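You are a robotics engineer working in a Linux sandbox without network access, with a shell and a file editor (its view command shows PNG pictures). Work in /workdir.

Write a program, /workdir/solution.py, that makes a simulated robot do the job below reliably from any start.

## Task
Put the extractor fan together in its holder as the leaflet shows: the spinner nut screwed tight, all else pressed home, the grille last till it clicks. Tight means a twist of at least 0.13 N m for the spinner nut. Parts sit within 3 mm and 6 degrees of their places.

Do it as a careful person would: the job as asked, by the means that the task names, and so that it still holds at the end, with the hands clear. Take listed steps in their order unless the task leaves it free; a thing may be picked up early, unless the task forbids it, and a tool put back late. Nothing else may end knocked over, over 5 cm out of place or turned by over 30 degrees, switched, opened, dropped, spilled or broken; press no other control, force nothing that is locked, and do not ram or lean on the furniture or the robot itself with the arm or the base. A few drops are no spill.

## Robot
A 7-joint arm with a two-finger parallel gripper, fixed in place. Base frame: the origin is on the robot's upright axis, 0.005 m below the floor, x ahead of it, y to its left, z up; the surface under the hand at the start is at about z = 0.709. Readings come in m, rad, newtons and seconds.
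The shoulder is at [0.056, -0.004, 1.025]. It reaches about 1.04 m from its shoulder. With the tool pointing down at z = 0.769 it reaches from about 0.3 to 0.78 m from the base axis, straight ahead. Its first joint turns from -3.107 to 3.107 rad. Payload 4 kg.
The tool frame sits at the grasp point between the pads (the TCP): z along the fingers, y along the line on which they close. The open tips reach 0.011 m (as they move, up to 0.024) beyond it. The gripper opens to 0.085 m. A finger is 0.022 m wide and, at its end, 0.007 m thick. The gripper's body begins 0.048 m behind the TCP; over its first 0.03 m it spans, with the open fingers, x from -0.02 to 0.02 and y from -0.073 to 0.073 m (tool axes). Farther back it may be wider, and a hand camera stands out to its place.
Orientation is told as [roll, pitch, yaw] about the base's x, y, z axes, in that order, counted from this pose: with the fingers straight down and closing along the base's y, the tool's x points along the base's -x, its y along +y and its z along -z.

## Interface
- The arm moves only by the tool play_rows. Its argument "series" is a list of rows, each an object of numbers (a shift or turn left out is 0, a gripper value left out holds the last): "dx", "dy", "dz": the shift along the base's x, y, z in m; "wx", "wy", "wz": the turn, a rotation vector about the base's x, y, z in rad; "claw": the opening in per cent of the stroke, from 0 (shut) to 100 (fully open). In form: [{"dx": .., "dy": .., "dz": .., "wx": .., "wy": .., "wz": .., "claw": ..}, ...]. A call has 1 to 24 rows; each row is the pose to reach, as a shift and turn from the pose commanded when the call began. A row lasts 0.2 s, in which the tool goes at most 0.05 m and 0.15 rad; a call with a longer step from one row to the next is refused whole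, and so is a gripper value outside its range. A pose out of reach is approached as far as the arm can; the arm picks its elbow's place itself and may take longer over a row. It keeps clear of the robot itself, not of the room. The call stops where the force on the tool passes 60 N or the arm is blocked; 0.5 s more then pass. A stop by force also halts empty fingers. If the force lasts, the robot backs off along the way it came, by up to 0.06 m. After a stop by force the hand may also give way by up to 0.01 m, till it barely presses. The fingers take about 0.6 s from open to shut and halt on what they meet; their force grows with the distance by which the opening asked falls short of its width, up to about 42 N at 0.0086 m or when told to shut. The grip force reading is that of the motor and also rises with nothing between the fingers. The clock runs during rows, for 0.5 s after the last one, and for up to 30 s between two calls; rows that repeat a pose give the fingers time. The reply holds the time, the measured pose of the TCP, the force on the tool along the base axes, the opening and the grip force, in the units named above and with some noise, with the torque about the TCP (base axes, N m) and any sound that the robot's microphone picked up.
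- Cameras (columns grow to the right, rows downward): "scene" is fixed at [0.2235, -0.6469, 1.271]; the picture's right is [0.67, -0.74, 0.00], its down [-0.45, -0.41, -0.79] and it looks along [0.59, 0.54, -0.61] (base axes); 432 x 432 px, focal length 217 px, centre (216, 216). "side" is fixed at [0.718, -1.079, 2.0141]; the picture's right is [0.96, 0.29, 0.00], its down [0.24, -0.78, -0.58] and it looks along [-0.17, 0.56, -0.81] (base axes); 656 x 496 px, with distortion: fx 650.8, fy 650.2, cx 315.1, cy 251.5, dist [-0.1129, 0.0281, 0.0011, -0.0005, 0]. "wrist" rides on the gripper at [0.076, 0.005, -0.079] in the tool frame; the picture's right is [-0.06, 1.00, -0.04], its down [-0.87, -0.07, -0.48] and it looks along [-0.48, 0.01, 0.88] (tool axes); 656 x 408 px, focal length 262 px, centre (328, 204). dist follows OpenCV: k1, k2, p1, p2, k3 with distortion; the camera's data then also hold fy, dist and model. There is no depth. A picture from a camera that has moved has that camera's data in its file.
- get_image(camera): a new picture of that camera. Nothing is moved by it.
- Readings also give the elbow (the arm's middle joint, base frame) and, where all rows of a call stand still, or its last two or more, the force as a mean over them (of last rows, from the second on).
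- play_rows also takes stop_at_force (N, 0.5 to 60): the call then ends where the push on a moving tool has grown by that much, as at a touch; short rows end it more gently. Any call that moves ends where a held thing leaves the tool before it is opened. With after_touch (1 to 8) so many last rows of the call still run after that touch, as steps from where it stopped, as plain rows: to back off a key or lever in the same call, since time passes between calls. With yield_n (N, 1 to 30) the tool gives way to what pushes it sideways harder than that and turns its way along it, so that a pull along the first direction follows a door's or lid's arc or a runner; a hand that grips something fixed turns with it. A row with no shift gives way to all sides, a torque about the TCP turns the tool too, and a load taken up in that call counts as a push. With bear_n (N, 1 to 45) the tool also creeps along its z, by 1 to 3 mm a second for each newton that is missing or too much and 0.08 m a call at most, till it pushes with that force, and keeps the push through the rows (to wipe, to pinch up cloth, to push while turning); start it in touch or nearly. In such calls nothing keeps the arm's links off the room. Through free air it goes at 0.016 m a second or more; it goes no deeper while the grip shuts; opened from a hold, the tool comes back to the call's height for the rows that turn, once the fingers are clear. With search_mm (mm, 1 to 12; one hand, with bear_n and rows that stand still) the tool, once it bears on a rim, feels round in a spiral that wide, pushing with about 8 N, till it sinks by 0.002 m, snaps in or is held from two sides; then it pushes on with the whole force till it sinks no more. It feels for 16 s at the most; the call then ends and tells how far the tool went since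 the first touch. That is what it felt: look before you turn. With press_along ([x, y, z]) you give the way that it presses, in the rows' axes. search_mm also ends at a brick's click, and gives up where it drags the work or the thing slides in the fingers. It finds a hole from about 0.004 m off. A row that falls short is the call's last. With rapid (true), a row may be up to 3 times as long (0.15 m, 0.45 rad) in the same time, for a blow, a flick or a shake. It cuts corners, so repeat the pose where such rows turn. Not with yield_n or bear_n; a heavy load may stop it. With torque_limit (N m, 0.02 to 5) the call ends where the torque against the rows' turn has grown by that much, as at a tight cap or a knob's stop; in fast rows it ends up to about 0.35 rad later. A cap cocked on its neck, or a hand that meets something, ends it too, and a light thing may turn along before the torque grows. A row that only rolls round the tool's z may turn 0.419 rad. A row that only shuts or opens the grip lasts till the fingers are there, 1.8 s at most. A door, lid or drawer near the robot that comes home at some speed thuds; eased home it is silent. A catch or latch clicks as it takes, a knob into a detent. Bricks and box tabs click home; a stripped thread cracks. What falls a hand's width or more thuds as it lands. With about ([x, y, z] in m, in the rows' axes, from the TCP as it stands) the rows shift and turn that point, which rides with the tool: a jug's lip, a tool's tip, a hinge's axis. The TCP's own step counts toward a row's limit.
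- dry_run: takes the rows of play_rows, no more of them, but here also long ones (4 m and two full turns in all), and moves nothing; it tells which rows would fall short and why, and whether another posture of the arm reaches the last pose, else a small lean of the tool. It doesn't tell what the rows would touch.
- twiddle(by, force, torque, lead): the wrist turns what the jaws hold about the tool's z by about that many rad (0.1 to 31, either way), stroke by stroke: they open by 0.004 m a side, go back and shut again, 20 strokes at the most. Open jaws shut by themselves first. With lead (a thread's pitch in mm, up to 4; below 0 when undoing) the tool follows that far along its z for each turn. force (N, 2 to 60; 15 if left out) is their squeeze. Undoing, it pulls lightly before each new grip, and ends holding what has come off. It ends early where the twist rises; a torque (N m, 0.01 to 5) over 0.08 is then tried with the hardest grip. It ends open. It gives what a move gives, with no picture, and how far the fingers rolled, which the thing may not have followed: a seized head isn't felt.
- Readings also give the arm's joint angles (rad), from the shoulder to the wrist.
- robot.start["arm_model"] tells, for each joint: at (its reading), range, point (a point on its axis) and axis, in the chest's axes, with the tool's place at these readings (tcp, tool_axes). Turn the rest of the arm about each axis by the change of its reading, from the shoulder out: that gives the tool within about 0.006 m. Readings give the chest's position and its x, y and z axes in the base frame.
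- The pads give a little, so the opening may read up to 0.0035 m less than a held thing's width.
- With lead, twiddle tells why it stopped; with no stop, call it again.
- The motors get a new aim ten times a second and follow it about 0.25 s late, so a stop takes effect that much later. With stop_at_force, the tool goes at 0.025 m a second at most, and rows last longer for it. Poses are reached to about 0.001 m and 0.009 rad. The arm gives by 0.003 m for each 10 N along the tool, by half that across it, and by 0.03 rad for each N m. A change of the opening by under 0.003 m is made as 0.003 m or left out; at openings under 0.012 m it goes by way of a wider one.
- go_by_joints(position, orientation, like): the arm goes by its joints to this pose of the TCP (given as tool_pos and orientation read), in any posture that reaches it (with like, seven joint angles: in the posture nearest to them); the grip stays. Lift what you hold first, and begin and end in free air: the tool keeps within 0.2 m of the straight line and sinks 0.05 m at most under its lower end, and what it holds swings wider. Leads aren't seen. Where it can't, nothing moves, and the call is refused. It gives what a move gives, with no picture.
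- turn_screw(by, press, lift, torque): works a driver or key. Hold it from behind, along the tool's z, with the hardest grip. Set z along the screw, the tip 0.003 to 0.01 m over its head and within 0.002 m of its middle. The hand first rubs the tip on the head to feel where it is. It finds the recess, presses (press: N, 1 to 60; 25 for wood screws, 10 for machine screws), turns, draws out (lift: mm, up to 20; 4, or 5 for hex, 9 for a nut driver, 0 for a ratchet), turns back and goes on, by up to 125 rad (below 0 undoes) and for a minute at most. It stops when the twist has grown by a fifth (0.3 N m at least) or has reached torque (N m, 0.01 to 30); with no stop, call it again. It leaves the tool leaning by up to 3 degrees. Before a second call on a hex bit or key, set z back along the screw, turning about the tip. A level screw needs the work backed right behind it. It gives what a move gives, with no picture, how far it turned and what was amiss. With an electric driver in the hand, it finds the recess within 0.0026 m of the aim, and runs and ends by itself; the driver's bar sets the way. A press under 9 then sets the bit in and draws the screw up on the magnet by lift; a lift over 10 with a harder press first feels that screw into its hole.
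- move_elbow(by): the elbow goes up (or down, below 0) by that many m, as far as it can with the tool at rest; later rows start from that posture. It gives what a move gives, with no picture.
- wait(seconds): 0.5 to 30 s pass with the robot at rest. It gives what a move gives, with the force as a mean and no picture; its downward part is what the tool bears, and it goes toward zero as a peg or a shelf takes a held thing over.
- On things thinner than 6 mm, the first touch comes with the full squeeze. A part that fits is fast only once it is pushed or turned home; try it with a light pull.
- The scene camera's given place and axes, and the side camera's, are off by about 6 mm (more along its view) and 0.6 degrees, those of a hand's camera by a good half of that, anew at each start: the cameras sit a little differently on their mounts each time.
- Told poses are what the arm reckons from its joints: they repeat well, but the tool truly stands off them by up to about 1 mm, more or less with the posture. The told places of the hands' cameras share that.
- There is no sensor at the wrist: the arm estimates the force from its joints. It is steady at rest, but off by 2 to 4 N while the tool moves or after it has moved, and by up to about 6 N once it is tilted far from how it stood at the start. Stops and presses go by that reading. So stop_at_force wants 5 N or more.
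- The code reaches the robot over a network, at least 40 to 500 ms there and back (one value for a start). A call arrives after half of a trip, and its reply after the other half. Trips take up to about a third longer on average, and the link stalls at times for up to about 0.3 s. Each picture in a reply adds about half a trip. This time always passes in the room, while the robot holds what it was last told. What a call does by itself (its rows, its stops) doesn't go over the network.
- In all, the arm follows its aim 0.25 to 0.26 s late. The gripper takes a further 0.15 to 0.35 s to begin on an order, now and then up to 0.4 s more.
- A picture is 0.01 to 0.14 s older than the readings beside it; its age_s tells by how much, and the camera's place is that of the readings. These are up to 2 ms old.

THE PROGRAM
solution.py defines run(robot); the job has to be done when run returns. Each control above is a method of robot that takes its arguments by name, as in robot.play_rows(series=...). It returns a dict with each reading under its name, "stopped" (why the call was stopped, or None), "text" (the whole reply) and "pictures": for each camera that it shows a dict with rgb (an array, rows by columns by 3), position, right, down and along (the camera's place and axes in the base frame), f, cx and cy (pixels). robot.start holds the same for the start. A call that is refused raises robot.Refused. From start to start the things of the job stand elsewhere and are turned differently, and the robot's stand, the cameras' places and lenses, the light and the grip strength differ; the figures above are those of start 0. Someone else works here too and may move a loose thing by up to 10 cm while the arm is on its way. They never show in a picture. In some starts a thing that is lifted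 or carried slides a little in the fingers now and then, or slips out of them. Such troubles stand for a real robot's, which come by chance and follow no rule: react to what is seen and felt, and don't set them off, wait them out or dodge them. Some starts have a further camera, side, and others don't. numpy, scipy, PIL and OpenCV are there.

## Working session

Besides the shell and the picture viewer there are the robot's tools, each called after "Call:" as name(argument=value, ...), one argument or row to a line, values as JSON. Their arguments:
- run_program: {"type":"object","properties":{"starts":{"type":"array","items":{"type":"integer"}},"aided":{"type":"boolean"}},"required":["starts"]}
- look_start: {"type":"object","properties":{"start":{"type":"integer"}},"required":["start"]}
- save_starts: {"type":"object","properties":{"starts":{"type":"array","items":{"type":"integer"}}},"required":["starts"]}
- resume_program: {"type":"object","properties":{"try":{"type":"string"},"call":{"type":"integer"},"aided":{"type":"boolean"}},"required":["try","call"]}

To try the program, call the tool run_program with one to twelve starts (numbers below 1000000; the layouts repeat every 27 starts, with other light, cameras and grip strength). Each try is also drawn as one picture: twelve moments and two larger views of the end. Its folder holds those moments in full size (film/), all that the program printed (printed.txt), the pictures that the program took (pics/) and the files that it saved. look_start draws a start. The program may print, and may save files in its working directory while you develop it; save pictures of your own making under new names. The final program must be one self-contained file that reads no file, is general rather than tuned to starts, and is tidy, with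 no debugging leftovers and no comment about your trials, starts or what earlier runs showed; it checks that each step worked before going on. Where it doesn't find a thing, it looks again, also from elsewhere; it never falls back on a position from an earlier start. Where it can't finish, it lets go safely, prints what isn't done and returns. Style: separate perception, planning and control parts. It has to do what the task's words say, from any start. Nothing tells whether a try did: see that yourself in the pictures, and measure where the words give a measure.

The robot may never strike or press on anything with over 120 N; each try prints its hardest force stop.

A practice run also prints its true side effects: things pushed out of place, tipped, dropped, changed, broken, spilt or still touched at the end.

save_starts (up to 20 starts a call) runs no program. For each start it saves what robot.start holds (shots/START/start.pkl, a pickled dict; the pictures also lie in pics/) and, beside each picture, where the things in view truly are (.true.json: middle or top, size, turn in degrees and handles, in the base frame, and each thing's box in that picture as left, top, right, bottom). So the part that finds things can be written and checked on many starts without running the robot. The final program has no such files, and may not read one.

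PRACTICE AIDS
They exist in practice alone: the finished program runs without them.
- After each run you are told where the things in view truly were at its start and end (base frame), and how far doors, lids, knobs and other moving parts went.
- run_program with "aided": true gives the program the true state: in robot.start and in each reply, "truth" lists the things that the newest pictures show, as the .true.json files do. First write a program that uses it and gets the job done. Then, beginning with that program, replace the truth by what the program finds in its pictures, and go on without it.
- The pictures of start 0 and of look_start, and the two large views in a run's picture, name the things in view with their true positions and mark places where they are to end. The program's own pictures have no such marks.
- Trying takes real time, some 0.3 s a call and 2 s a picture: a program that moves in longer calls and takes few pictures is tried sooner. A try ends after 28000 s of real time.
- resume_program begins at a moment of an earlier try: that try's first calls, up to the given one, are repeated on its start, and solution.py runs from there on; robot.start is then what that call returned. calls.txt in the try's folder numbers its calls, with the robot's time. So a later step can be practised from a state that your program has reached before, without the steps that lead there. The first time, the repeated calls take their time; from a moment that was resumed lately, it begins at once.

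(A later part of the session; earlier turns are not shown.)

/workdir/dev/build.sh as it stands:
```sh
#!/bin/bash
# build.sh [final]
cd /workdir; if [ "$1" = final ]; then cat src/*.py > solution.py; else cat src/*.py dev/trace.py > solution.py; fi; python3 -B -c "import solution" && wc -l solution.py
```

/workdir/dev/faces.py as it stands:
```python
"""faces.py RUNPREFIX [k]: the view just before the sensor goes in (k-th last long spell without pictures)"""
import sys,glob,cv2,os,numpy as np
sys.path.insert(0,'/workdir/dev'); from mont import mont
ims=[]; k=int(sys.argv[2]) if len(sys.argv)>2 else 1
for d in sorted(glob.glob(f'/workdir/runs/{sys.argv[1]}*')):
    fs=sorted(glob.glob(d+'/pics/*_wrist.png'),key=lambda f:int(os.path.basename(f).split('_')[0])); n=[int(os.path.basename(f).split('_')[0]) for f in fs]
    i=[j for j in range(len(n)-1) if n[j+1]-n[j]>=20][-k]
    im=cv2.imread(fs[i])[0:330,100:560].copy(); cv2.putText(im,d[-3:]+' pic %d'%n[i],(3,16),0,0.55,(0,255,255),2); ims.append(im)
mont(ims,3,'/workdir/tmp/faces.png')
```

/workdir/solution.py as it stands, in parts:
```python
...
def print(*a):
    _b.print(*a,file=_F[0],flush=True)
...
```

```bash
cd /workdir && cat src/c1_view.py src/c2_housing.py
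```

```text
# ======================================================================================
# Perception: pictures of the hand's camera
# ======================================================================================

# For each strong colour: its hue and the spread of that in degrees, and its least saturation.
HUES = {"blue": (221, 22, 0.38), "orange": (28, 17, 0.42), "red": (0, 18, 0.38)}


@dataclass(frozen=True, eq=False)
class Tuning:
    """What is learnt about camera and light: the error of its told pose, and two colours."""
    mount: np.ndarray = field(default_factory=lambda: np.eye(4))
    white: np.ndarray = field(default_factory=lambda: np.full(3, 180.0))
    table: np.ndarray = field(default_factory=lambda: np.zeros(3))


def chroma_of(colours):
    logs = np.log(colours + 6)
    return logs - logs.mean(-1, keepdims=True)


def grown(mask, pixels):
    """The mask widened by so many pixels, or narrowed if they are negative."""
    disc = cv2.getStructuringElement(cv2.MORPH_ELLIPSE, (2 * abs(pixels) + 1,) * 2)
    return (cv2.dilate if pixels > 0 else cv2.erode)(mask.astype(np.uint8), disc) > 0


def sample(image, pixels, smoothly=cv2.INTER_LINEAR):
    """The image's values at a list or a table of pixel positions."""
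    if len(pixels) == 0:
        return np.zeros((0, *image.shape[2:]))
    table = np.asarray(pixels, np.float32).reshape(len(pixels), -1, 2)
    values = cv2.remap(np.asarray(image, np.float32), table[..., 0], table[..., 1], smoothly)
    return values.reshape(np.shape(pixels)[:-1] + image.shape[2:])


def blobs_of(mask, least_area):
    """The convex outlines of a mask's patches."""
    outlines = cv2.findContours(mask.astype(np.uint8), cv2.RETR_EXTERNAL, cv2.CHAIN_APPROX_SIMPLE)[0]
    return [hull for hull in map(cv2.convexHull, outlines) if cv2.contourArea(hull) >= least_area]


def camera_of(picture):
    return frame(np.transpose([picture["right"], picture["down"], picture["along"]]), picture["position"])


class View:
    """One picture, with the pose of the tool and the fingers' gap at that moment."""

    def __init__(self, picture, tool, gap, tuning):
        self.picture, self.tool, self.gap, self.tuning = picture, tool, gap, tuning
        self.camera = camera_of(picture) @ tuning.mount
        self.to_camera, self.eye = inverse(self.camera), self.camera[:3, 3]
        self.focal, self.centre = picture["f"], np.array([picture["cx"], picture["cy"]]) - 0.5

    def retuned(self, tuning):
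        return View(self.picture, self.tool, self.gap, tuning)

    def flatten(self, local):
        """Pixel positions of points in the camera's frame."""
        return self.centre + self.focal * local[..., :2] / np.maximum(local[..., 2:], 0.005)

    def pixels(self, points):
        return self.flatten(apply(self.to_camera, points))

    def values(self, image, points):
        return sample(image, self.pixels(points))

    def on_level(self, pixels, level):
        """Where the rays through pixels meet a horizontal plane."""
        rays = (pixels - self.centre) / self.focal @ self.camera[:3, :2].T + self.camera[:3, 2]
        return self.eye + rays * (level - self.eye[2]) / np.minimum(rays[..., 2:], -0.01)

    def mask_of(self, clouds):
        """The pixels that the convex hulls of some clouds of points cover."""
        mask = np.zeros(self.rgb.shape[:2], np.uint8)
        for cloud in clouds:
            cv2.fillConvexPoly(mask, cv2.convexHull(np.round(8 * self.pixels(cloud)).astype(np.int32)), 1, shift=3)
        return mask > 0

    def silhouette(self, pieces, pose):
        return self.mask_of(apply(pose, np.vstack(piece.rings())) for piece in pieces)

    @cached_property
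    def clear(self):
        """The pixels that the hand does not cover."""
        hand = grown(self.silhouette(hand_blocks(self.gap)[:11], self.tool), 4)
        return np.pad(~hand[3:-3, 3:-3], 3)

    def behind(self, clouds):
        """The same view, but blind where some clouds of points cover it."""
        view = copy(self)
        view.clear = self.clear & ~grown(self.mask_of(clouds), 2)
        return view

    def shows(self, pixels):
        return sample(self.clear, pixels) > 0.5

    def share_shown(self, shape, pose):
        return self.shows(self.pixels(apply(pose, shape.edges[0]))).mean()

    @cached_property
    def rgb(self):
        return np.asarray(self.picture["rgb"], np.float32)

    @cached_property
    def smooth(self):
        return cv2.GaussianBlur(self.rgb, (0, 0), 0.7)

    @cached_property
    def chroma(self):
        return chroma_of(self.smooth)

    @cached_property
    def hsv(self):
        """Hue in degrees, saturation, and brightness as a share of white."""
        return cv2.split(cv2.cvtColor(np.float32(self.smooth / self.tuning.white), cv2.COLOR_RGB2HSV))

    @cached_property
    def tints(self):
        """For each colour's name, the pixels that have it."""
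        hue, saturation, light = self.hsv
        white, table = chroma_of(self.tuning.white), chroma_of(self.tuning.table)
        table_light = max(self.tuning.table / self.tuning.white)
        chroma = cv2.GaussianBlur(self.chroma, (0, 0), 0.8)
        greenness, table_greenness = (chroma - white)[..., 1], (table - white)[1]
        neutral = (greenness < 0.4 * table_greenness) & (saturation < 0.36)
        cool = (chroma - white) @ (Z - X) > 0.03
        tints = {name: (np.abs(wrap(hue - middle, 360)) < spread) & (saturation > least) & (light > 0.1)
                 for name, (middle, spread, least) in HUES.items()}
        slits = cv2.morphologyEx(light, cv2.MORPH_BLACKHAT, np.ones((7, 7))) > 0.2
        tints.update(metal=~tints["orange"] & (light > 0.17),
                     white=(saturation < 0.14) & (light > 0.6) & (greenness < 0.5 * table_greenness),
                     pale=neutral & (light > 0.25),
                     grey=neutral & cool & (light < 0.9),
                     black=(neutral & (light < 0.8)) | (light < 0.33 * table_light),
                     green=(greenness > table_greenness + 0.07) & (np.abs(hue - 130) < 35),
                     table=(norm(chroma - table) < 0.11) & ~neutral & (light > 0.15),
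                     slotted=grown(grown(slits, 4), -8))
        return {**tints, "marked": ~tints["table"] | (light > 1.4 * table_light)}

    @cached_property
    def edginess(self):
        """From 0 to 1, how clearly the colour changes along each of eight directions."""
        right, down = (cv2.Sobel(self.smooth, -1, *order, scale=1 / 8) for order in ((1, 0), (0, 1)))
        slopes = np.array([norm(cv2.addWeighted(right, np.cos(angle), down, np.sin(angle), 0))
                           for angle in np.arange(8) * np.pi / 8])
        slopes = np.maximum(slopes - np.roll(slopes, 4, 0), 0)
        return np.float16(slopes / (slopes + 6))

    def edge_offsets(self, pixels, normals, reach):
        """How far along its normal each pixel has a colour edge nearby, and how strong that is."""
        steps = np.arange(-reach - 1, reach + 1.01, 0.5)
        across = pixels[:, None] + normals[:, None] * steps[:, None]
        tangents = normals[:, None, ::-1] * [1, -1]
        profiles = np.mean([sample(self.rgb, across + k * tangents, cv2.INTER_CUBIC) for k in (-1, 0, 1)], 0)
        slopes = norm(profiles[:, 2:] - profiles[:, :-2])
        before, here, after, steps = slopes[:, :-2], slopes[:, 1:-1], slopes[:, 2:], steps[2:-2]
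        peaks = here * (here > before) * (here >= after)
        best = np.arange(len(pixels)), (peaks * np.exp(-(steps / reach) ** 2)).argmax(1)
        fraction = (after - before)[best] / np.maximum((2 * here - before - after)[best], 1e-3)
        return steps[best[1]] + 0.25 * np.clip(fraction, -1, 1), peaks[best]

    def outline(self, shape, to_camera):
        """The shape's edge points in sight, with their pixels and their normals in the picture."""
        points, along = shape.visible_edges(inverse(to_camera)[:3, 3])
        pixels = self.flatten(apply(to_camera, points))
        normals = unit(self.flatten(apply(to_camera, points + 0.1 * MM * along)) - pixels)[:, ::-1] * [1, -1]
        seen = self.shows(pixels)
        return points[seen], pixels[seen], normals[seen]


def fit_edges(views, shape, to_camera, spread, reaches=(3, 2, 1.5, 1.5)):
    """Fit the parameters of to_camera(parameters, view), zero at first, to the edges in the views.

    The spread tells how far each may stray. Returns them, and the share of the edges that show.
    """
    spread = np.asarray(spread, float)
    parameters = np.zeros(len(spread))
    for reach in reaches:
        rows = [np.zeros((0, len(spread) + 2))]
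        for view in views:
            points, pixels, normals = view.outline(shape, to_camera(parameters, view))
            if len(points):
                nudged = (view.flatten(apply(to_camera(parameters + step, view), points))
                          for step in 1e-3 * np.diag(spread))
                slopes = [1e3 * ((moved - pixels) * normals).sum(1) for moved in nudged]
                rows.append(np.transpose([*view.edge_offsets(pixels, normals, reach), *slopes]))
        rows = np.vstack(rows)
        if len(rows) < 10:
            return parameters, 0.0
        offsets, strengths, slopes = rows[:, 0], np.minimum(rows[:, 1] / 20, 1), rows[:, 2:]
        step = np.zeros(len(spread))
        for softness in np.linspace(reach, reach / 4, 8):
            weighted = slopes.T * strengths / (1 + ((offsets - slopes @ step) / softness) ** 2)
            step = np.linalg.solve(weighted @ slopes + np.eye(len(spread)),
                                   weighted @ offsets - parameters / spread)
        parameters = parameters + step * spread
    return parameters, float(np.mean(strengths * (np.abs(offsets - slopes @ step) < 0.9)))


def nudge(parameters):
    """A small motion from three shifts and a rotation vector."""
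    return shift(parameters[:3]) @ turn(parameters[3:6])


# ======================================================================================
# Perception: the housing and the table
# ======================================================================================

MOUNT_SPREAD = np.array([4 * MM, 4 * MM, 6 * MM, 0.008, 0.008, 0.008])      # of the camera's told pose
BARE_PLATE = [(x, y, 0) for x in (-62, -50, 50, 62) for y in (-62, -50, 50, 62)]


def spot_housing(view, level):
    """The pixels of the blue and the orange socket, if the view shows the housing near that level."""
    kit = Kit()
    warmth = np.uint8(np.clip(128 + 60 * (view.chroma[..., 0] - view.chroma[..., 2]), 0, 255))
    warmer = (np.float32(warmth) - cv2.medianBlur(warmth, 41)) / 60 * view.clear
    plate = kit.metres(BARE_PLATE)
    duct = kit.drum(34, -20, 0).rings()[0]
    sockets, walls = [], []
    for part, contrast in ((TIMER, -warmer), (TERMINAL, warmer)):
        blobs = [blob for least in (0.15, 0.3, 0.5) for blob in blobs_of(contrast > least, 50)]
        boxes = [cv2.minAreaRect(np.float32(view.on_level(blob[:, 0], level)[:, :2])) for blob in blobs]
        sockets.append([(np.array([*middle, level]), max(sides) / (part.body[0] + 8) / MM)
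                        for middle, sides, _ in boxes if 0.25 < min(sides) / max(sides) < 0.8])
        corners = kit.socket(part, 2).rings()[0]
        walls.append((np.linspace(corners, np.roll(corners, 1, 0), 8).reshape(-1, 3), grown(contrast > 0.15, 1)))
    best, best_score = None, 0.5
    for (blue, blue_scale), (orange, orange_scale) in itertools.product(*sockets):
        scale = norm(blue - orange) / (2 * TIMER.seat[0] * MM)
        if 0.55 < scale < 1.8 and max(abs(blue_scale / scale - 1), abs(orange_scale / scale - 1)) < 0.2:
            pose = shift((blue + orange) / 2) @ turn(Z * heading(blue - orange)) @ frame(scale * np.eye(3))
            plate_light, duct_light = (view.values(view.hsv[2], apply(pose, points)) for points in (plate, duct))
            score = np.mean(plate_light > 1.7 * np.percentile(duct_light, 30))
            score *= np.prod([view.values(tinted, apply(pose, wall)).mean() for wall, tinted in walls])
            if score > best_score:
                best, best_score = view.pixels([blue, orange]), score
    return best


def triangulate_housing(views, level):
    """A first pose and width of the housing, and the camera's error, from views that show it."""
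    spots = [(view, pixels) for view in views if (pixels := spot_housing(view, level)) is not None]
    if len(spots) < 2:
        return None
    sockets = np.array([TIMER.seat, TERMINAL.seat]) + 4 * Z

    def misfit(guess):
        points = apply(shift(guess[:3]) @ turn(Z * guess[3]), sockets * guess[4] * MM)
        errors = [view.flatten(apply(inverse(view.camera @ nudge(guess[5:])), points)) - pixels
                  for view, pixels in spots]
        return np.r_[np.ravel(errors), (guess[4] - 1) / 0.2, guess[5:] / MOUNT_SPREAD]

    blue, orange = (spots[0][0].on_level(pixel, level) for pixel in spots[0][1])
    guess = np.r_[(blue + orange) / 2, heading(blue - orange), 1, np.zeros(6)]
    guess = least_squares(misfit, guess, loss="soft_l1", x_scale=0.01).x
    return shift(guess[:3]) @ turn(Z * guess[3]), guess[4] * MM, nudge(guess[5:])


def calibrate(views, housing, kit, level_spread, tall_spread):
    """Fit the housing's pose, the kit's scale and the camera's error to close views all round."""
    def to_camera(guess, view):
        stretch = frame(np.diag(1 + guess[[4, 4, 5]]))
        return inverse(view.camera @ nudge(guess[6:])) @ housing @ shift(guess[:3]) @ turn(Z * guess[3]) @ stretch

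    spread = [5 * MM, 5 * MM, level_spread, 0.05, 0.03, tall_spread, *MOUNT_SPREAD]
    guess, support = fit_edges(views, kit.housing, to_camera, spread, (3, 3, 2, 2, 1.5, 1.5))
    if support < 0.4:
        raise Setback("the housing does not match its drawing")
    kit = Kit(kit.wide * (1 + guess[4]), kit.tall * (1 + guess[5]))
    return housing @ shift(guess[:3]) @ turn(Z * guess[3]), kit, nudge(guess[6:])


def learn_colours(views, housing, kit):
    """The views' tuning, with the white of the housing's plate and the colour of the table round it."""
    table = [(x, y, -PLATE_HEIGHT) for x in range(-300, 301, 15) for y in range(-150, 91, 15) if abs(x) > 130]
    colours = []
    for points in (BARE_PLATE, table):
        spots = [view.pixels(apply(housing, kit.metres(points))) for view in views]
        colours.append(np.vstack([sample(view.smooth, pixels)[view.shows(pixels)]
                                  for view, pixels in zip(views, spots)]))
    chromas = chroma_of(colours[1])
    alike = max((norm(chromas - chroma) < 0.05 for chroma in chromas[::10]), key=np.sum)
    return Tuning(views[0].tuning.mount, np.median(colours[0], 0), np.median(colours[1][alike], 0))


class Table:
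    """A map of the table top, as a grid of cells in the housing's axes."""
    CELL = 0.004
    CORNER = np.array([-0.9, -0.5])

    def __init__(self, housing, level, views):
        self.level = level
        self.frame = frame(housing[:3, :3], [*housing[:2, 3], level])
        xs, ys = np.meshgrid(*(np.arange(end, -end, self.CELL) for end in self.CORNER))
        self.cells = apply(self.frame, np.dstack([xs, ys, 0 * xs]))
        seen = in_sight = 0
        for view in views:
            seen = seen + grown(grown(view.values(view.tints["table"] & view.clear, self.cells) > 0.5, -2), 2)
            in_sight = in_sight + view.values(view.clear, self.cells)
        _, patches, stats, _ = cv2.connectedComponentsWithStats(np.uint8(seen > 0))
        self.bare = patches == 1 + stats[1:, cv2.CC_STAT_AREA].argmax()
        self.empty = self.bare & (seen > 0.7 * in_sight)
        outline = cv2.convexHull(cv2.findNonZero(np.uint8(self.bare)))
        self.top = cv2.fillConvexPoly(np.zeros(xs.shape, np.uint8), outline, 1) > 0

    @cached_property
    def depth(self):
        """How far each cell lies behind the housing's middle."""
        return apply(inverse(self.frame), self.cells)[..., 1]

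    def values(self, grid, points):
        return sample(grid, (apply(inverse(self.frame), points)[..., :2] - self.CORNER) / self.CELL)
```

Call:
run_program(
  starts=[179,180,181,182,183,184,185,186,187],
)

```text
start 179: the program ran to its end; ended at 880 s after 374 calls; force stops 0; side effects: none; picture: runs/030_start179/film.png
truly, at the start (base frame, m): capacitor middle [0.711, 0.211, 0.691], turned -67.0 degrees; humidity sensor middle [0.531, 0.231, 0.691], turned 169.0 degrees; fan motor middle [0.622, -0.488, 0.699], turned 146.0 degrees; impeller middle [0.444, -0.221, 0.692], turned 129.0 degrees; spinner nut middle [0.554, -0.339, 0.689], turned 66.0 degrees; timer module middle [0.484, -0.389, 0.688], turned -45.0 degrees; terminal block middle [0.445, -0.482, 0.688], turned 16.0 degrees; front grille middle [0.573, 0.1, 0.701], turned -137.0 degrees; fan housing middle [0.606, -0.162, 0.715], turned -96.0 degrees
truly, at the end (base frame, m): capacitor middle [0.664, -0.167, 0.752], turned -96.0 degrees; humidity sensor middle [0.547, -0.156, 0.752], turned 133.0 degrees; fan motor middle [0.606, -0.162, 0.718], turned 130.0 degrees; impeller middle [0.606, -0.162, 0.732], turned 131.0 degrees; spinner nut middle [0.606, -0.162, 0.752], turned -78.0 degrees; timer module middle [0.6, -0.22, 0.752], turned -96.0 degrees; terminal block middle [0.611, -0.104, 0.751], turned 84.0 degrees; front grille middle [0.606, -0.162, 0.762], turned 174.0 degrees; fan housing middle [0.606, -0.162, 0.715], turned -96.0 degrees; leaflet middle [0.822, -0.148, 0.799], turned -93.0 degrees

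start 180: the program ran to its end; ended at 962 s after 421 calls; force stops 0; side effects: none; picture: runs/030_start180/film.png
truly, at the start (base frame, m): capacitor middle [0.114, -0.646, 0.768], turned -128.0 degrees; humidity sensor middle [0.454, -0.254, 0.768], turned -135.0 degrees; fan motor middle [0.337, -0.616, 0.776], turned -38.0 degrees; impeller middle [0.283, -0.463, 0.769], turned -173.0 degrees; spinner nut middle [0.194, -0.528, 0.766], turned 109.0 degrees; timer module middle [0.627, -0.095, 0.764], turned -48.0 degrees; terminal block middle [0.355, -0.799, 0.764], turned 24.0 degrees; front grille middle [0.649, -0.289, 0.779], turned 1.0 degrees
truly, at the end (base frame, m): capacitor middle [0.499, -0.573, 0.836], turned -136.0 degrees; humidity sensor middle [0.405, -0.475, 0.836], turned -152.0 degrees; fan motor middle [0.452, -0.523, 0.798], turned -172.0 degrees; impeller middle [0.452, -0.523, 0.814], turned -169.0 degrees; spinner nut middle [0.452, -0.523, 0.837], turned -61.0 degrees; timer module middle [0.403, -0.57, 0.836], turned -136.0 degrees; terminal block middle [0.501, -0.477, 0.836], turned 44.0 degrees; front grille middle [0.452, -0.523, 0.848], turned -46.0 degrees; fan housing middle [0.452, -0.523, 0.795], turned -136.0 degrees; leaflet middle [0.715, -0.688, 0.907], turned -116.0 degrees

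start 181: the program ran to its end; ended at 839 s after 361 calls; force stops 0; side effects: none; picture: runs/030_start181/film.png
truly, at the start (base frame, m): capacitor middle [0.599, 0.047, 0.718], turned 55.0 degrees; humidity sensor middle [0.428, -0.493, 0.718], turned -170.0 degrees; fan motor middle [0.343, -0.109, 0.725], turned 98.0 degrees; impeller middle [0.385, -0.419, 0.719], turned -104.0 degrees; spinner nut middle [0.395, 0.274, 0.716], turned -101.0 degrees; timer module middle [0.428, -0.293, 0.715], turned 36.0 degrees; terminal block middle [0.302, -0.464, 0.715], turned -96.0 degrees; front grille middle [0.463, 0.079, 0.729], turned -112.0 degrees; fan housing middle [0.506, -0.129, 0.743], turned -96.0 degrees; leaflet middle [0.76, -0.171, 0.835], turned -111.0 degrees
truly, at the end (base frame, m): capacitor middle [0.565, -0.134, 0.781], turned 84.0 degrees; humidity sensor middle [0.447, -0.122, 0.781], turned -146.0 degrees; fan motor middle [0.506, -0.128, 0.746], turned 166.0 degrees; impeller middle [0.506, -0.128, 0.76], turned -73.0 degrees; spinner nut middle [0.506, -0.128, 0.781], turned -151.0 degrees; timer module middle [0.5, -0.187, 0.781], turned -97.0 degrees; terminal block middle [0.513, -0.069, 0.78], turned -96.0 degrees; front grille middle [0.506, -0.128, 0.791], turned -96.0 degrees; fan housing middle [0.506, -0.128, 0.743], turned -96.0 degrees; leaflet middle [0.76, -0.171, 0.835], turned -111.0 degrees

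start 182: the program ran to its end; ended at 898 s after 387 calls; force stops 0; side effects: none; picture: runs/030_start182/film.png
truly, at the start (base frame, m): capacitor middle [0.385, -0.527, 0.751], turned 62.0 degrees; humidity sensor middle [0.489, 0.132, 0.751], turned -15.0 degrees; fan motor middle [0.337, -0.263, 0.757], turned -57.0 degrees; impeller middle [0.387, 0.061, 0.752], turned 3.0 degrees; spinner nut middle [0.46, -0.293, 0.749], turned -60.0 degrees; timer module middle [0.404, 0.22, 0.747], turned 68.0 degrees; terminal block middle [0.38, -0.335, 0.747], turned -6.0 degrees; front grille middle [0.606, 0.056, 0.762], turned -32.0 degrees; fan housing middle [0.518, -0.143, 0.777], turned -95.0 degrees
truly, at the end (base frame, m): capacitor middle [0.576, -0.148, 0.818], turned 85.0 degrees; humidity sensor middle [0.461, -0.138, 0.818], turned -50.0 degrees; fan motor middle [0.518, -0.143, 0.78], turned 136.0 degrees; impeller middle [0.518, -0.143, 0.796], turned -45.0 degrees; spinner nut middle [0.518, -0.143, 0.818], turned -140.0 degrees; timer module middle [0.513, -0.201, 0.818], turned -95.0 degrees; terminal block middle [0.523, -0.085, 0.817], turned 85.0 degrees; front grille middle [0.518, -0.143, 0.829], turned -95.0 degrees; fan housing middle [0.518, -0.143, 0.777], turned -95.0 degrees; leaflet middle [0.795, -0.255, 0.876], turned -93.0 degrees

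start 183: the program ran to its end; ended at 847 s after 403 calls; force stops 0; side effects: none; picture: runs/030_start183/film.png
truly, at the start (base frame, m): capacitor middle [0.077, -0.728, 0.639], turned 133.0 degrees; humidity sensor middle [0.504, -0.14, 0.639], turned 48.0 degrees; fan motor middle [0.099, -0.408, 0.648], turned -167.0 degrees; impeller middle [0.086, -0.544, 0.641], turned 20.0 degrees; spinner nut middle [0.162, -0.666, 0.637], turned 73.0 degrees; timer module middle [0.026, -0.621, 0.636], turned -154.0 degrees; terminal block middle [0.337, -0.153, 0.636], turned -66.0 degrees; front grille middle [0.392, -0.306, 0.651], turned -162.0 degrees; fan housing middle [0.242, -0.49, 0.666], turned -137.0 degrees
truly, at the end (base frame, m): capacitor middle [0.287, -0.537, 0.706], turned -137.0 degrees; humidity sensor middle [0.198, -0.442, 0.706], turned 1.0 degrees; fan motor middle [0.242, -0.489, 0.669], turned 80.0 degrees; impeller middle [0.242, -0.489, 0.684], turned 39.0 degrees; spinner nut middle [0.242, -0.489, 0.707], turned 32.0 degrees; timer module middle [0.195, -0.534, 0.706], turned -137.0 degrees; terminal block middle [0.29, -0.445, 0.706], turned -137.0 degrees; front grille middle [0.242, -0.489, 0.718], turned 133.0 degrees; fan housing middle [0.242, -0.489, 0.666], turned -137.0 degrees; leaflet middle [0.456, -0.597, 0.752], turned -139.0 degrees

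start 184: the program ran to its end; ended at 983 s after 419 calls; force stops 0; side effects: none; picture: runs/030_start184/film.png
truly, at the start (base frame, m): capacitor middle [0.373, -0.666, 0.799], turned -121.0 degrees; humidity sensor middle [0.14, -0.6, 0.799], turned 154.0 degrees; fan motor middle [0.281, -0.665, 0.807], turned -96.0 degrees; impeller middle [0.213, -0.432, 0.8], turned -13.0 degrees; spinner nut middle [0.668, -0.153, 0.796], turned -132.0 degrees; timer module middle [0.367, -0.304, 0.794], turned 49.0 degrees; terminal block middle [0.649, -0.345, 0.794], turned -69.0 degrees; front grille middle [0.509, -0.23, 0.812], turned 148.0 degrees
truly, at the end (base frame, m): humidity sensor middle [0.39, -0.446, 0.878], turned 169.0 degrees; fan motor middle [0.441, -0.497, 0.834], turned -151.0 degrees; impeller middle [0.441, -0.497, 0.852], turned 12.0 degrees; spinner nut middle [0.441, -0.497, 0.879], turned -165.0 degrees; timer module middle [0.389, -0.548, 0.878], turned -136.0 degrees; terminal block middle [0.493, -0.447, 0.877], turned 44.0 degrees; front grille middle [0.441, -0.497, 0.892], turned 134.0 degrees; fan housing middle [0.441, -0.497, 0.83], turned -136.0 degrees; leaflet middle [0.612, -0.731, 0.94], turned -116.0 degrees

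start 185: the program ran to its end; ended at 1036 s after 467 calls; force stops 0; side effects: none; picture: runs/030_start185/film.png
truly, at the start (base frame, m): capacitor middle [0.732, -0.027, 0.818], turned -113.0 degrees; humidity sensor middle [0.749, -0.162, 0.818], turned -23.0 degrees; fan motor middle [0.015, -0.536, 0.826], turned -142.0 degrees; impeller middle [0.288, -0.213, 0.819], turned 134.0 degrees; spinner nut middle [0.325, -0.415, 0.815], turned -164.0 degrees; timer module middle [0.313, -0.504, 0.813], turned -164.0 degrees; terminal block middle [0.169, -0.427, 0.813], turned 88.0 degrees; front grille middle [0.545, -0.044, 0.831], turned 42.0 degrees; fan housing middle [0.413, -0.326, 0.848], turned -140.0 degrees
truly, at the end (base frame, m): humidity sensor middle [0.369, -0.272, 0.894], turned -43.0 degrees; fan motor middle [0.413, -0.325, 0.852], turned 19.0 degrees; impeller middle [0.413, -0.325, 0.869], turned 126.0 degrees; timer module middle [0.36, -0.37, 0.894], turned 40.0 degrees; front grille middle [0.413, -0.325, 0.907], turned 40.0 degrees; fan housing middle [0.413, -0.325, 0.848], turned -140.0 degrees; leaflet middle [0.563, -0.62, 0.949], turned -122.0 degrees

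start 186: the program ran to its end; ended at 938 s after 384 calls; force stops 0; side effects: none; picture: runs/030_start186/film.png
truly, at the start (base frame, m): capacitor middle [0.205, -0.419, 0.711], turned 155.0 degrees; humidity sensor middle [0.204, -0.645, 0.711], turned 166.0 degrees; fan motor middle [0.123, -0.595, 0.719], turned -20.0 degrees; impeller middle [0.006, -0.617, 0.712], turned 123.0 degrees; spinner nut middle [0.561, -0.193, 0.709], turned 145.0 degrees; timer module middle [0.421, -0.215, 0.708], turned -75.0 degrees; terminal block middle [0.124, -0.476, 0.708], turned -65.0 degrees; front grille middle [0.469, -0.354, 0.722], turned -92.0 degrees; fan housing middle [0.325, -0.539, 0.736], turned -140.0 degrees
truly, at the end (base frame, m): capacitor middle [0.367, -0.587, 0.775], turned -139.0 degrees; humidity sensor middle [0.284, -0.49, 0.775], turned 177.0 degrees; fan motor middle [0.325, -0.539, 0.739], turned 166.0 degrees; impeller middle [0.325, -0.539, 0.754], turned 157.0 degrees; spinner nut middle [0.325, -0.539, 0.775], turned 44.0 degrees; timer module middle [0.277, -0.581, 0.775], turned 40.0 degrees; terminal block middle [0.374, -0.498, 0.774], turned -140.0 degrees; front grille middle [0.325, -0.539, 0.786], turned -139.0 degrees; fan housing middle [0.325, -0.539, 0.736], turned -139.0 degrees; leaflet middle [0.556, -0.746, 0.838], turned -123.0 degrees

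start 187: the program ran to its end; ended at 867 s after 371 calls; force stops 0; side effects: none; picture: runs/030_start187/film.png
truly, at the start (base frame, m): capacitor middle [0.261, -0.536, 0.642], turned 125.0 degrees; humidity sensor middle [0.659, -0.275, 0.642], turned 100.0 degrees; fan motor middle [0.097, -0.751, 0.651], turned 97.0 degrees; impeller middle [0.307, -0.353, 0.643], turned -158.0 degrees; spinner nut middle [0.382, -0.655, 0.64], turned -59.0 degrees; timer module middle [0.701, -0.104, 0.64], turned 172.0 degrees; terminal block middle [0.206, -0.593, 0.641], turned 173.0 degrees; front grille middle [0.511, -0.206, 0.652], turned -30.0 degrees; fan housing middle [0.41, -0.467, 0.665], turned -129.0 degrees
truly, at the end (base frame, m): capacitor middle [0.458, -0.506, 0.7], turned 51.0 degrees; humidity sensor middle [0.361, -0.427, 0.7], turned 61.0 degrees; fan motor middle [0.41, -0.467, 0.668], turned 53.0 degrees; impeller middle [0.41, -0.467, 0.681], turned -166.0 degrees; spinner nut middle [0.41, -0.467, 0.7], turned 130.0 degrees; timer module middle [0.371, -0.515, 0.7], turned 51.0 degrees; terminal block middle [0.449, -0.418, 0.699], turned -129.0 degrees; front grille middle [0.41, -0.467, 0.71], turned -39.0 degrees; fan housing middle [0.41, -0.467, 0.665], turned -129.0 degrees; leaflet middle [0.6, -0.721, 0.748], turned -133.0 degrees
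```

```bash
cd /workdir; N=12 python3 dev/rep.py 030; python3 dev/faces.py 030; python3 - <<'E'
import cv2
i=cv2.imread('/workdir/tmp/faces.png'); cv2.imwrite('/workdir/tmp/faces.png',cv2.resize(i,None,fx=.75,fy=.75,interpolation=cv2.INTER_AREA))
E
```

```text
030_start179 OK  t880 n374 cpu 43 mem 307 mot:rM! imp:M! spi:MtttP tim:rrM! ter:rM! cap:MP hum:MP gri:Ms!
030_start180 OK  t962 n421 cpu 54 mem 378 mot:rrM! imp:M! spi:MtttP tim:rM! ter:rrM! cap:MMP hum:MP gri:M!
    .304 capacitor: it has slid too far in the fingers
    .326 FALLEN capacitor ([181,-120,-57],0,s0.64,table)
030_start181 OK  t839 n361 cpu 53 mem 289 mot:rrM! imp:M! spi:MtttP tim:rM! ter:rM! cap:MP hum:MP gri:Ms!
030_start182 OK  t898 n387 cpu 54 mem 384 mot:rrM! imp:M! spi:MtttP tim:rM! ter:rrM! cap:MP hum:MP gri:M!
    .43 motor: it is no longer where it was
    .54 FALLEN motor ([28,-191,-49],90,s0.63,table)
    .221 terminal block: it left the fingers
    .233 FALLEN terminal block ([240,-122,-60],90,s0.71,table)
030_start183 OK  t847 n403 cpu 49 mem 317 mot:rM! imp:M! spi:MtttP tim:rM! ter:rrM! cap:rMP hum:MP gri:M!
030_start184 OK  t983 n419 cpu 57 mem 345 mot:rrM! imp:M! spi:MtttP tim:rrM! ter:rrM! cap:rMP hum:MP gri:M!
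030_start185 OK  t1036 n467 cpu 84 mem 394 mot:rM! imp:M! spi:rMtttP tim:rrMrM! ter:rMM! cap:MP hum:rMP gri:M!
    .189 timer module: it left the fingers
    .200 FALLEN timer module ([198,75,-64],0,s0.59,table)
    .212 timer module: it left the fingers
    .223 FALLEN timer module ([134,40,-68],90,s0.39,table)
    .307 terminal block: the fingers shut to 0 mm instead of 16.7 mm
030_start186 OK  t937 n384 cpu 48 mem 320 mot:rM! imp:MM! spi:MtttP tim:rrM! ter:rM! cap:MP hum:MP gri:Ms!
    .94 impeller: the fingers shut to 0 mm instead of 29.1 mm
030_start187 OK  t867 n371 cpu 42 mem 312 mot:rM! imp:M! spi:rMtttP tim:rrM! ter:M! cap:MP hum:MP gri:Ms!
```

View /workdir/tmp/faces.png

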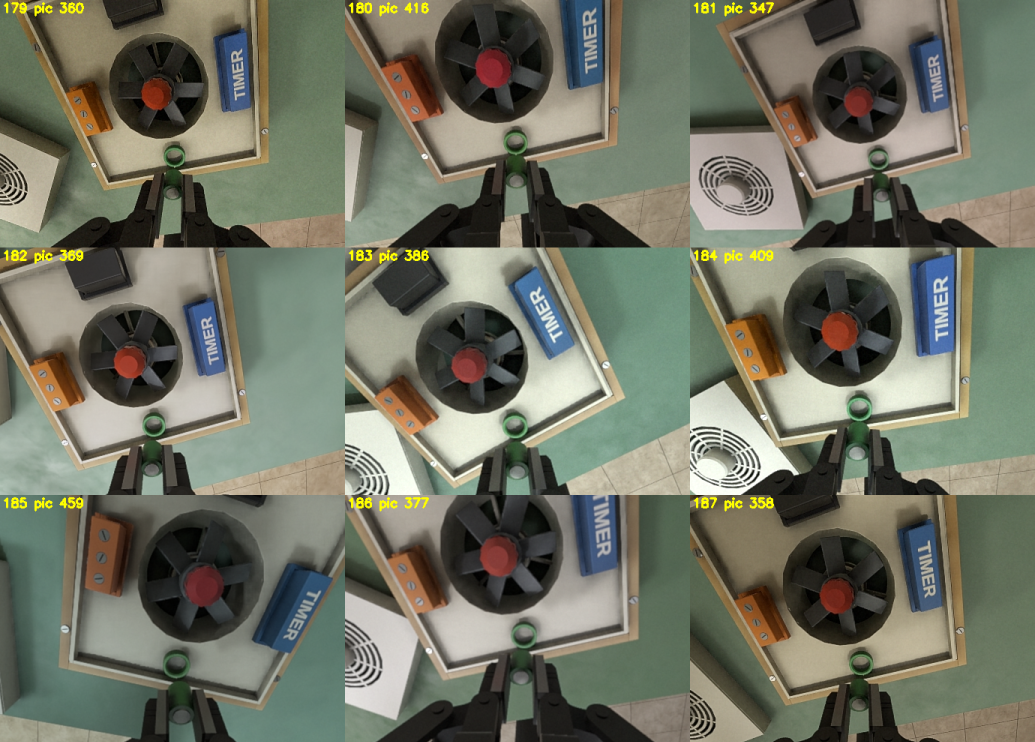

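```bash
cd /workdir && export OMP_NUM_THREADS=1 OPENBLAS_NUM_THREADS=1 && python3 - <<'E'
import pickle,glob,re
for d in sorted(glob.glob('runs/029*')+glob.glob('runs/030*')):
    s,L=pickle.load(open(d+'/log.pkl','rb'))
    i=[k for k,(n,kw,r) in enumerate(L) if 'torque_limit' in kw][-1]
    heard={h for n,kw,r in L if isinstance(r,dict) for h in re.findall('heard: (.*)',r.get('text',''))}
    fmax=max(sum(x*x for x in r['force'])**.5 for n,kw,r in L if isinstance(r,dict) and 'force' in r)
    print(d[-3:],'twist before/at stop/after opening %.2f %.2f %.2f'%tuple(L[k][2]['wrist_torque'][2] for k in (i-1,i,i+1)),heard,'Fmax %.0f'%fmax)
E
bash dev/build.sh final; grep -n -i -E "truth|pickle|open\(|start [0-9]|debug|TODO|trial run|aided" solution.py; python3 -m pyflakes solution.py 2>/dev/null; cp solution.py tmp/final_v1.py
```

```text
170 twist before/at stop/after opening -0.10 0.00 -0.06 {'snap'} Fmax 46
171 twist before/at stop/after opening 0.18 0.05 0.05 {'snap'} Fmax 45
172 twist before/at stop/after opening 0.17 0.17 0.15 {'snap'} Fmax 46
173 twist before/at stop/after opening 0.06 0.08 0.08 {'snap'} Fmax 47
174 twist before/at stop/after opening 0.04 0.16 0.13 {'snap'} Fmax 45
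175 twist before/at stop/after opening 0.21 0.26 0.21 {'snap'} Fmax 46
176 twist before/at stop/after opening 0.01 0.03 -0.01 {'snap'} Fmax 46
177 twist before/at stop/after opening -0.17 0.03 0.01 {'snap'} Fmax 46
178 twist before/at stop/after opening -0.12 0.04 -0.02 {'snap'} Fmax 46
179 twist before/at stop/after opening 0.12 0.04 0.05 {'snap'} Fmax 46
180 twist before/at stop/after opening 0.06 0.04 0.03 {'snap'} Fmax 46
181 twist before/at stop/after opening -0.10 0.07 0.07 {'snap'} Fmax 47
182 twist before/at stop/after opening -0.13 -0.05 -0.04 {'snap'} Fmax 46
183 twist before/at stop/after opening -0.02 0.05 0.00 {'snap'} Fmax 46
184 twist before/at stop/after opening -0.10 -0.04 -0.07 {'snap'} Fmax 46
185 twist before/at stop/after opening 0.02 -0.03 0.00 {'snap'} Fmax 45
186 twist before/at stop/after opening -0.08 0.00 -0.05 {'snap'} Fmax 46
187 twist before/at stop/after opening 0.21 0.22 0.19 {'snap'} Fmax 46
2042 solution.py
```

```bash
cd /workdir && python3 - <<'E'
import pickle,glob,re,numpy as np
for j,d in enumerate(sorted(glob.glob('runs/029*')+glob.glob('runs/030*'))):
    s,L=pickle.load(open(d+'/log.pkl','rb'))
    i=[k for k,(n,kw,r) in enumerate(L) if 'torque_limit' in kw][-1]
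    if j==0:
        for k in (i-3,i): print(L[k][0],L[k][2]['text'][:700].replace('\n',' | '),'\n')
    a,b=L[i-1][2],L[i][2]
    print(d[-3:],'turned %.1f deg'%np.degrees((a['orientation'][2]-b['orientation'][2]+np.pi)%(2*np.pi)-np.pi),'|',b['stopped'][:90],'|',L[i-3][2]['stopped'][:60])
E
```

```text
twiddle time: 474.6 | tool_pos: [0.6661, -0.0856, 0.7512] | orientation: [-0.017, -0.004, 2.019] | force: [-1.7, -1.2, 0.4] | mean force: [-1.59, -1.25, 0.33] | wrist_torque: [0.1, -0.33, -0.15] | finger_gap: 0.0348 | gripper_force: 0.1 | joint angles: [-0.04, 1.014, 0.225, 1.208, -0.253, 0.935, -0.812] | elbow: [0.417, -0.02, 1.2461] | chest position: [-0.0, 0.0002, 1.0247] | chest axes: [[1.0, 0.0, 0.0], [0.0, 1.0, 0.0], [0.0, 0.0, 1.0]] | fingers rolled: 11.013 | strokes: 6 | stopped: the twist at the wrist rose to the torque asked for 

play_rows time: 478.2 | tool_pos: [0.6668, -0.085, 0.7512] | orientation: [0.002, -0.002, 1.971] | force: [-2.0, -2.0, -0.4] | wrist_torque: [0.03, -0.41, 0.0] | finger_gap: 0.0233 | gripper_force: 76.7 | joint angles: [-0.024, 1.026, 0.248, 1.183, -0.257, 0.965, -0.867] | elbow: [0.4201, -0.0142, 1.2419] | joints allow a turn about the tool's z of: [2.618, -4.712] | chest position: [-0.0, 0.0002, 1.0247] | chest axes: [[1.0, 0.0, 0.0], [0.0, 1.0, 0.0], [0.0, 0.0, 1.0]] | stopped in row 4: the torque grew by the amount asked; the commanded pose is now the measured one 

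170 turned 2.8 deg | stopped in row 4: the torque grew by the amount asked; the commanded pose is now the measu | the twist at the wrist rose to the torque asked for
171 turned 3.5 deg | stopped in row 4: the torque grew by the amount asked; the commanded pose is now the measu | the twist at the wrist rose to the torque asked for
172 turned 3.6 deg | stopped in row 4: the torque grew by the amount asked; the commanded pose is now the measu | the twist at the wrist rose to the torque asked for
173 turned 6.8 deg | stopped in row 4: the torque grew by the amount asked; the commanded pose is now the measu | the twist at the wrist rose to the torque asked for
174 turned 2.6 deg | stopped in row 3: the torque grew by the amount asked; the commanded pose is now the measu | the twist at the wrist rose to the torque asked for
175 turned 2.6 deg | stopped in row 3: the torque grew by the amount asked; the commanded pose is now the measu | the twist at the wrist rose to the torque asked for
176 turned 2.6 deg | stopped in row 4: the torque grew by the amount asked; the commanded pose is now the measu | the twist at the wrist rose to the torque asked for
177 turned 2.4 deg | stopped in row 3: the torque grew by the amount asked; the commanded pose is now the measu | the twist at the wrist rose to the torque asked for
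178 turned 14.7 deg | stopped in row 8: the torque grew by the amount asked; the commanded pose is now the measu | the twist at the wrist rose to the torque asked for
179 turned 19.8 deg | stopped in row 11: the torque grew by the amount asked; the commanded pose is now the meas | the twist at the wrist rose to the torque asked for
180 turned 5.6 deg | stopped in row 5: the torque grew by the amount asked; the commanded pose is now the measu | the twist at the wrist rose to the torque asked for
181 turned 15.2 deg | stopped in row 8: the torque grew by the amount asked; the commanded pose is now the measu | the twist at the wrist rose to the torque asked for
182 turned 15.4 deg | stopped in row 9: the torque grew by the amount asked; the commanded pose is now the measu | the twist at the wrist rose to the torque asked for
183 turned 3.0 deg | stopped in row 3: the torque grew by the amount asked; the commanded pose is now the measu | the twist at the wrist rose to the torque asked for
184 turned 3.1 deg | stopped in row 4: the torque grew by the amount asked; the commanded pose is now the measu | the twist at the wrist rose to the torque asked for
185 turned 7.1 deg | stopped in row 5: the torque grew by the amount asked; the commanded pose is now the measu | the twist at the wrist rose to the torque asked for
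186 turned 2.3 deg | stopped in row 3: the torque grew by the amount asked; the commanded pose is now the measu | the twist at the wrist rose to the torque asked for
187 turned 3.3 deg | stopped in row 4: the torque grew by the amount asked; the commanded pose is now the measu | the twist at the wrist rose to the torque asked for
```

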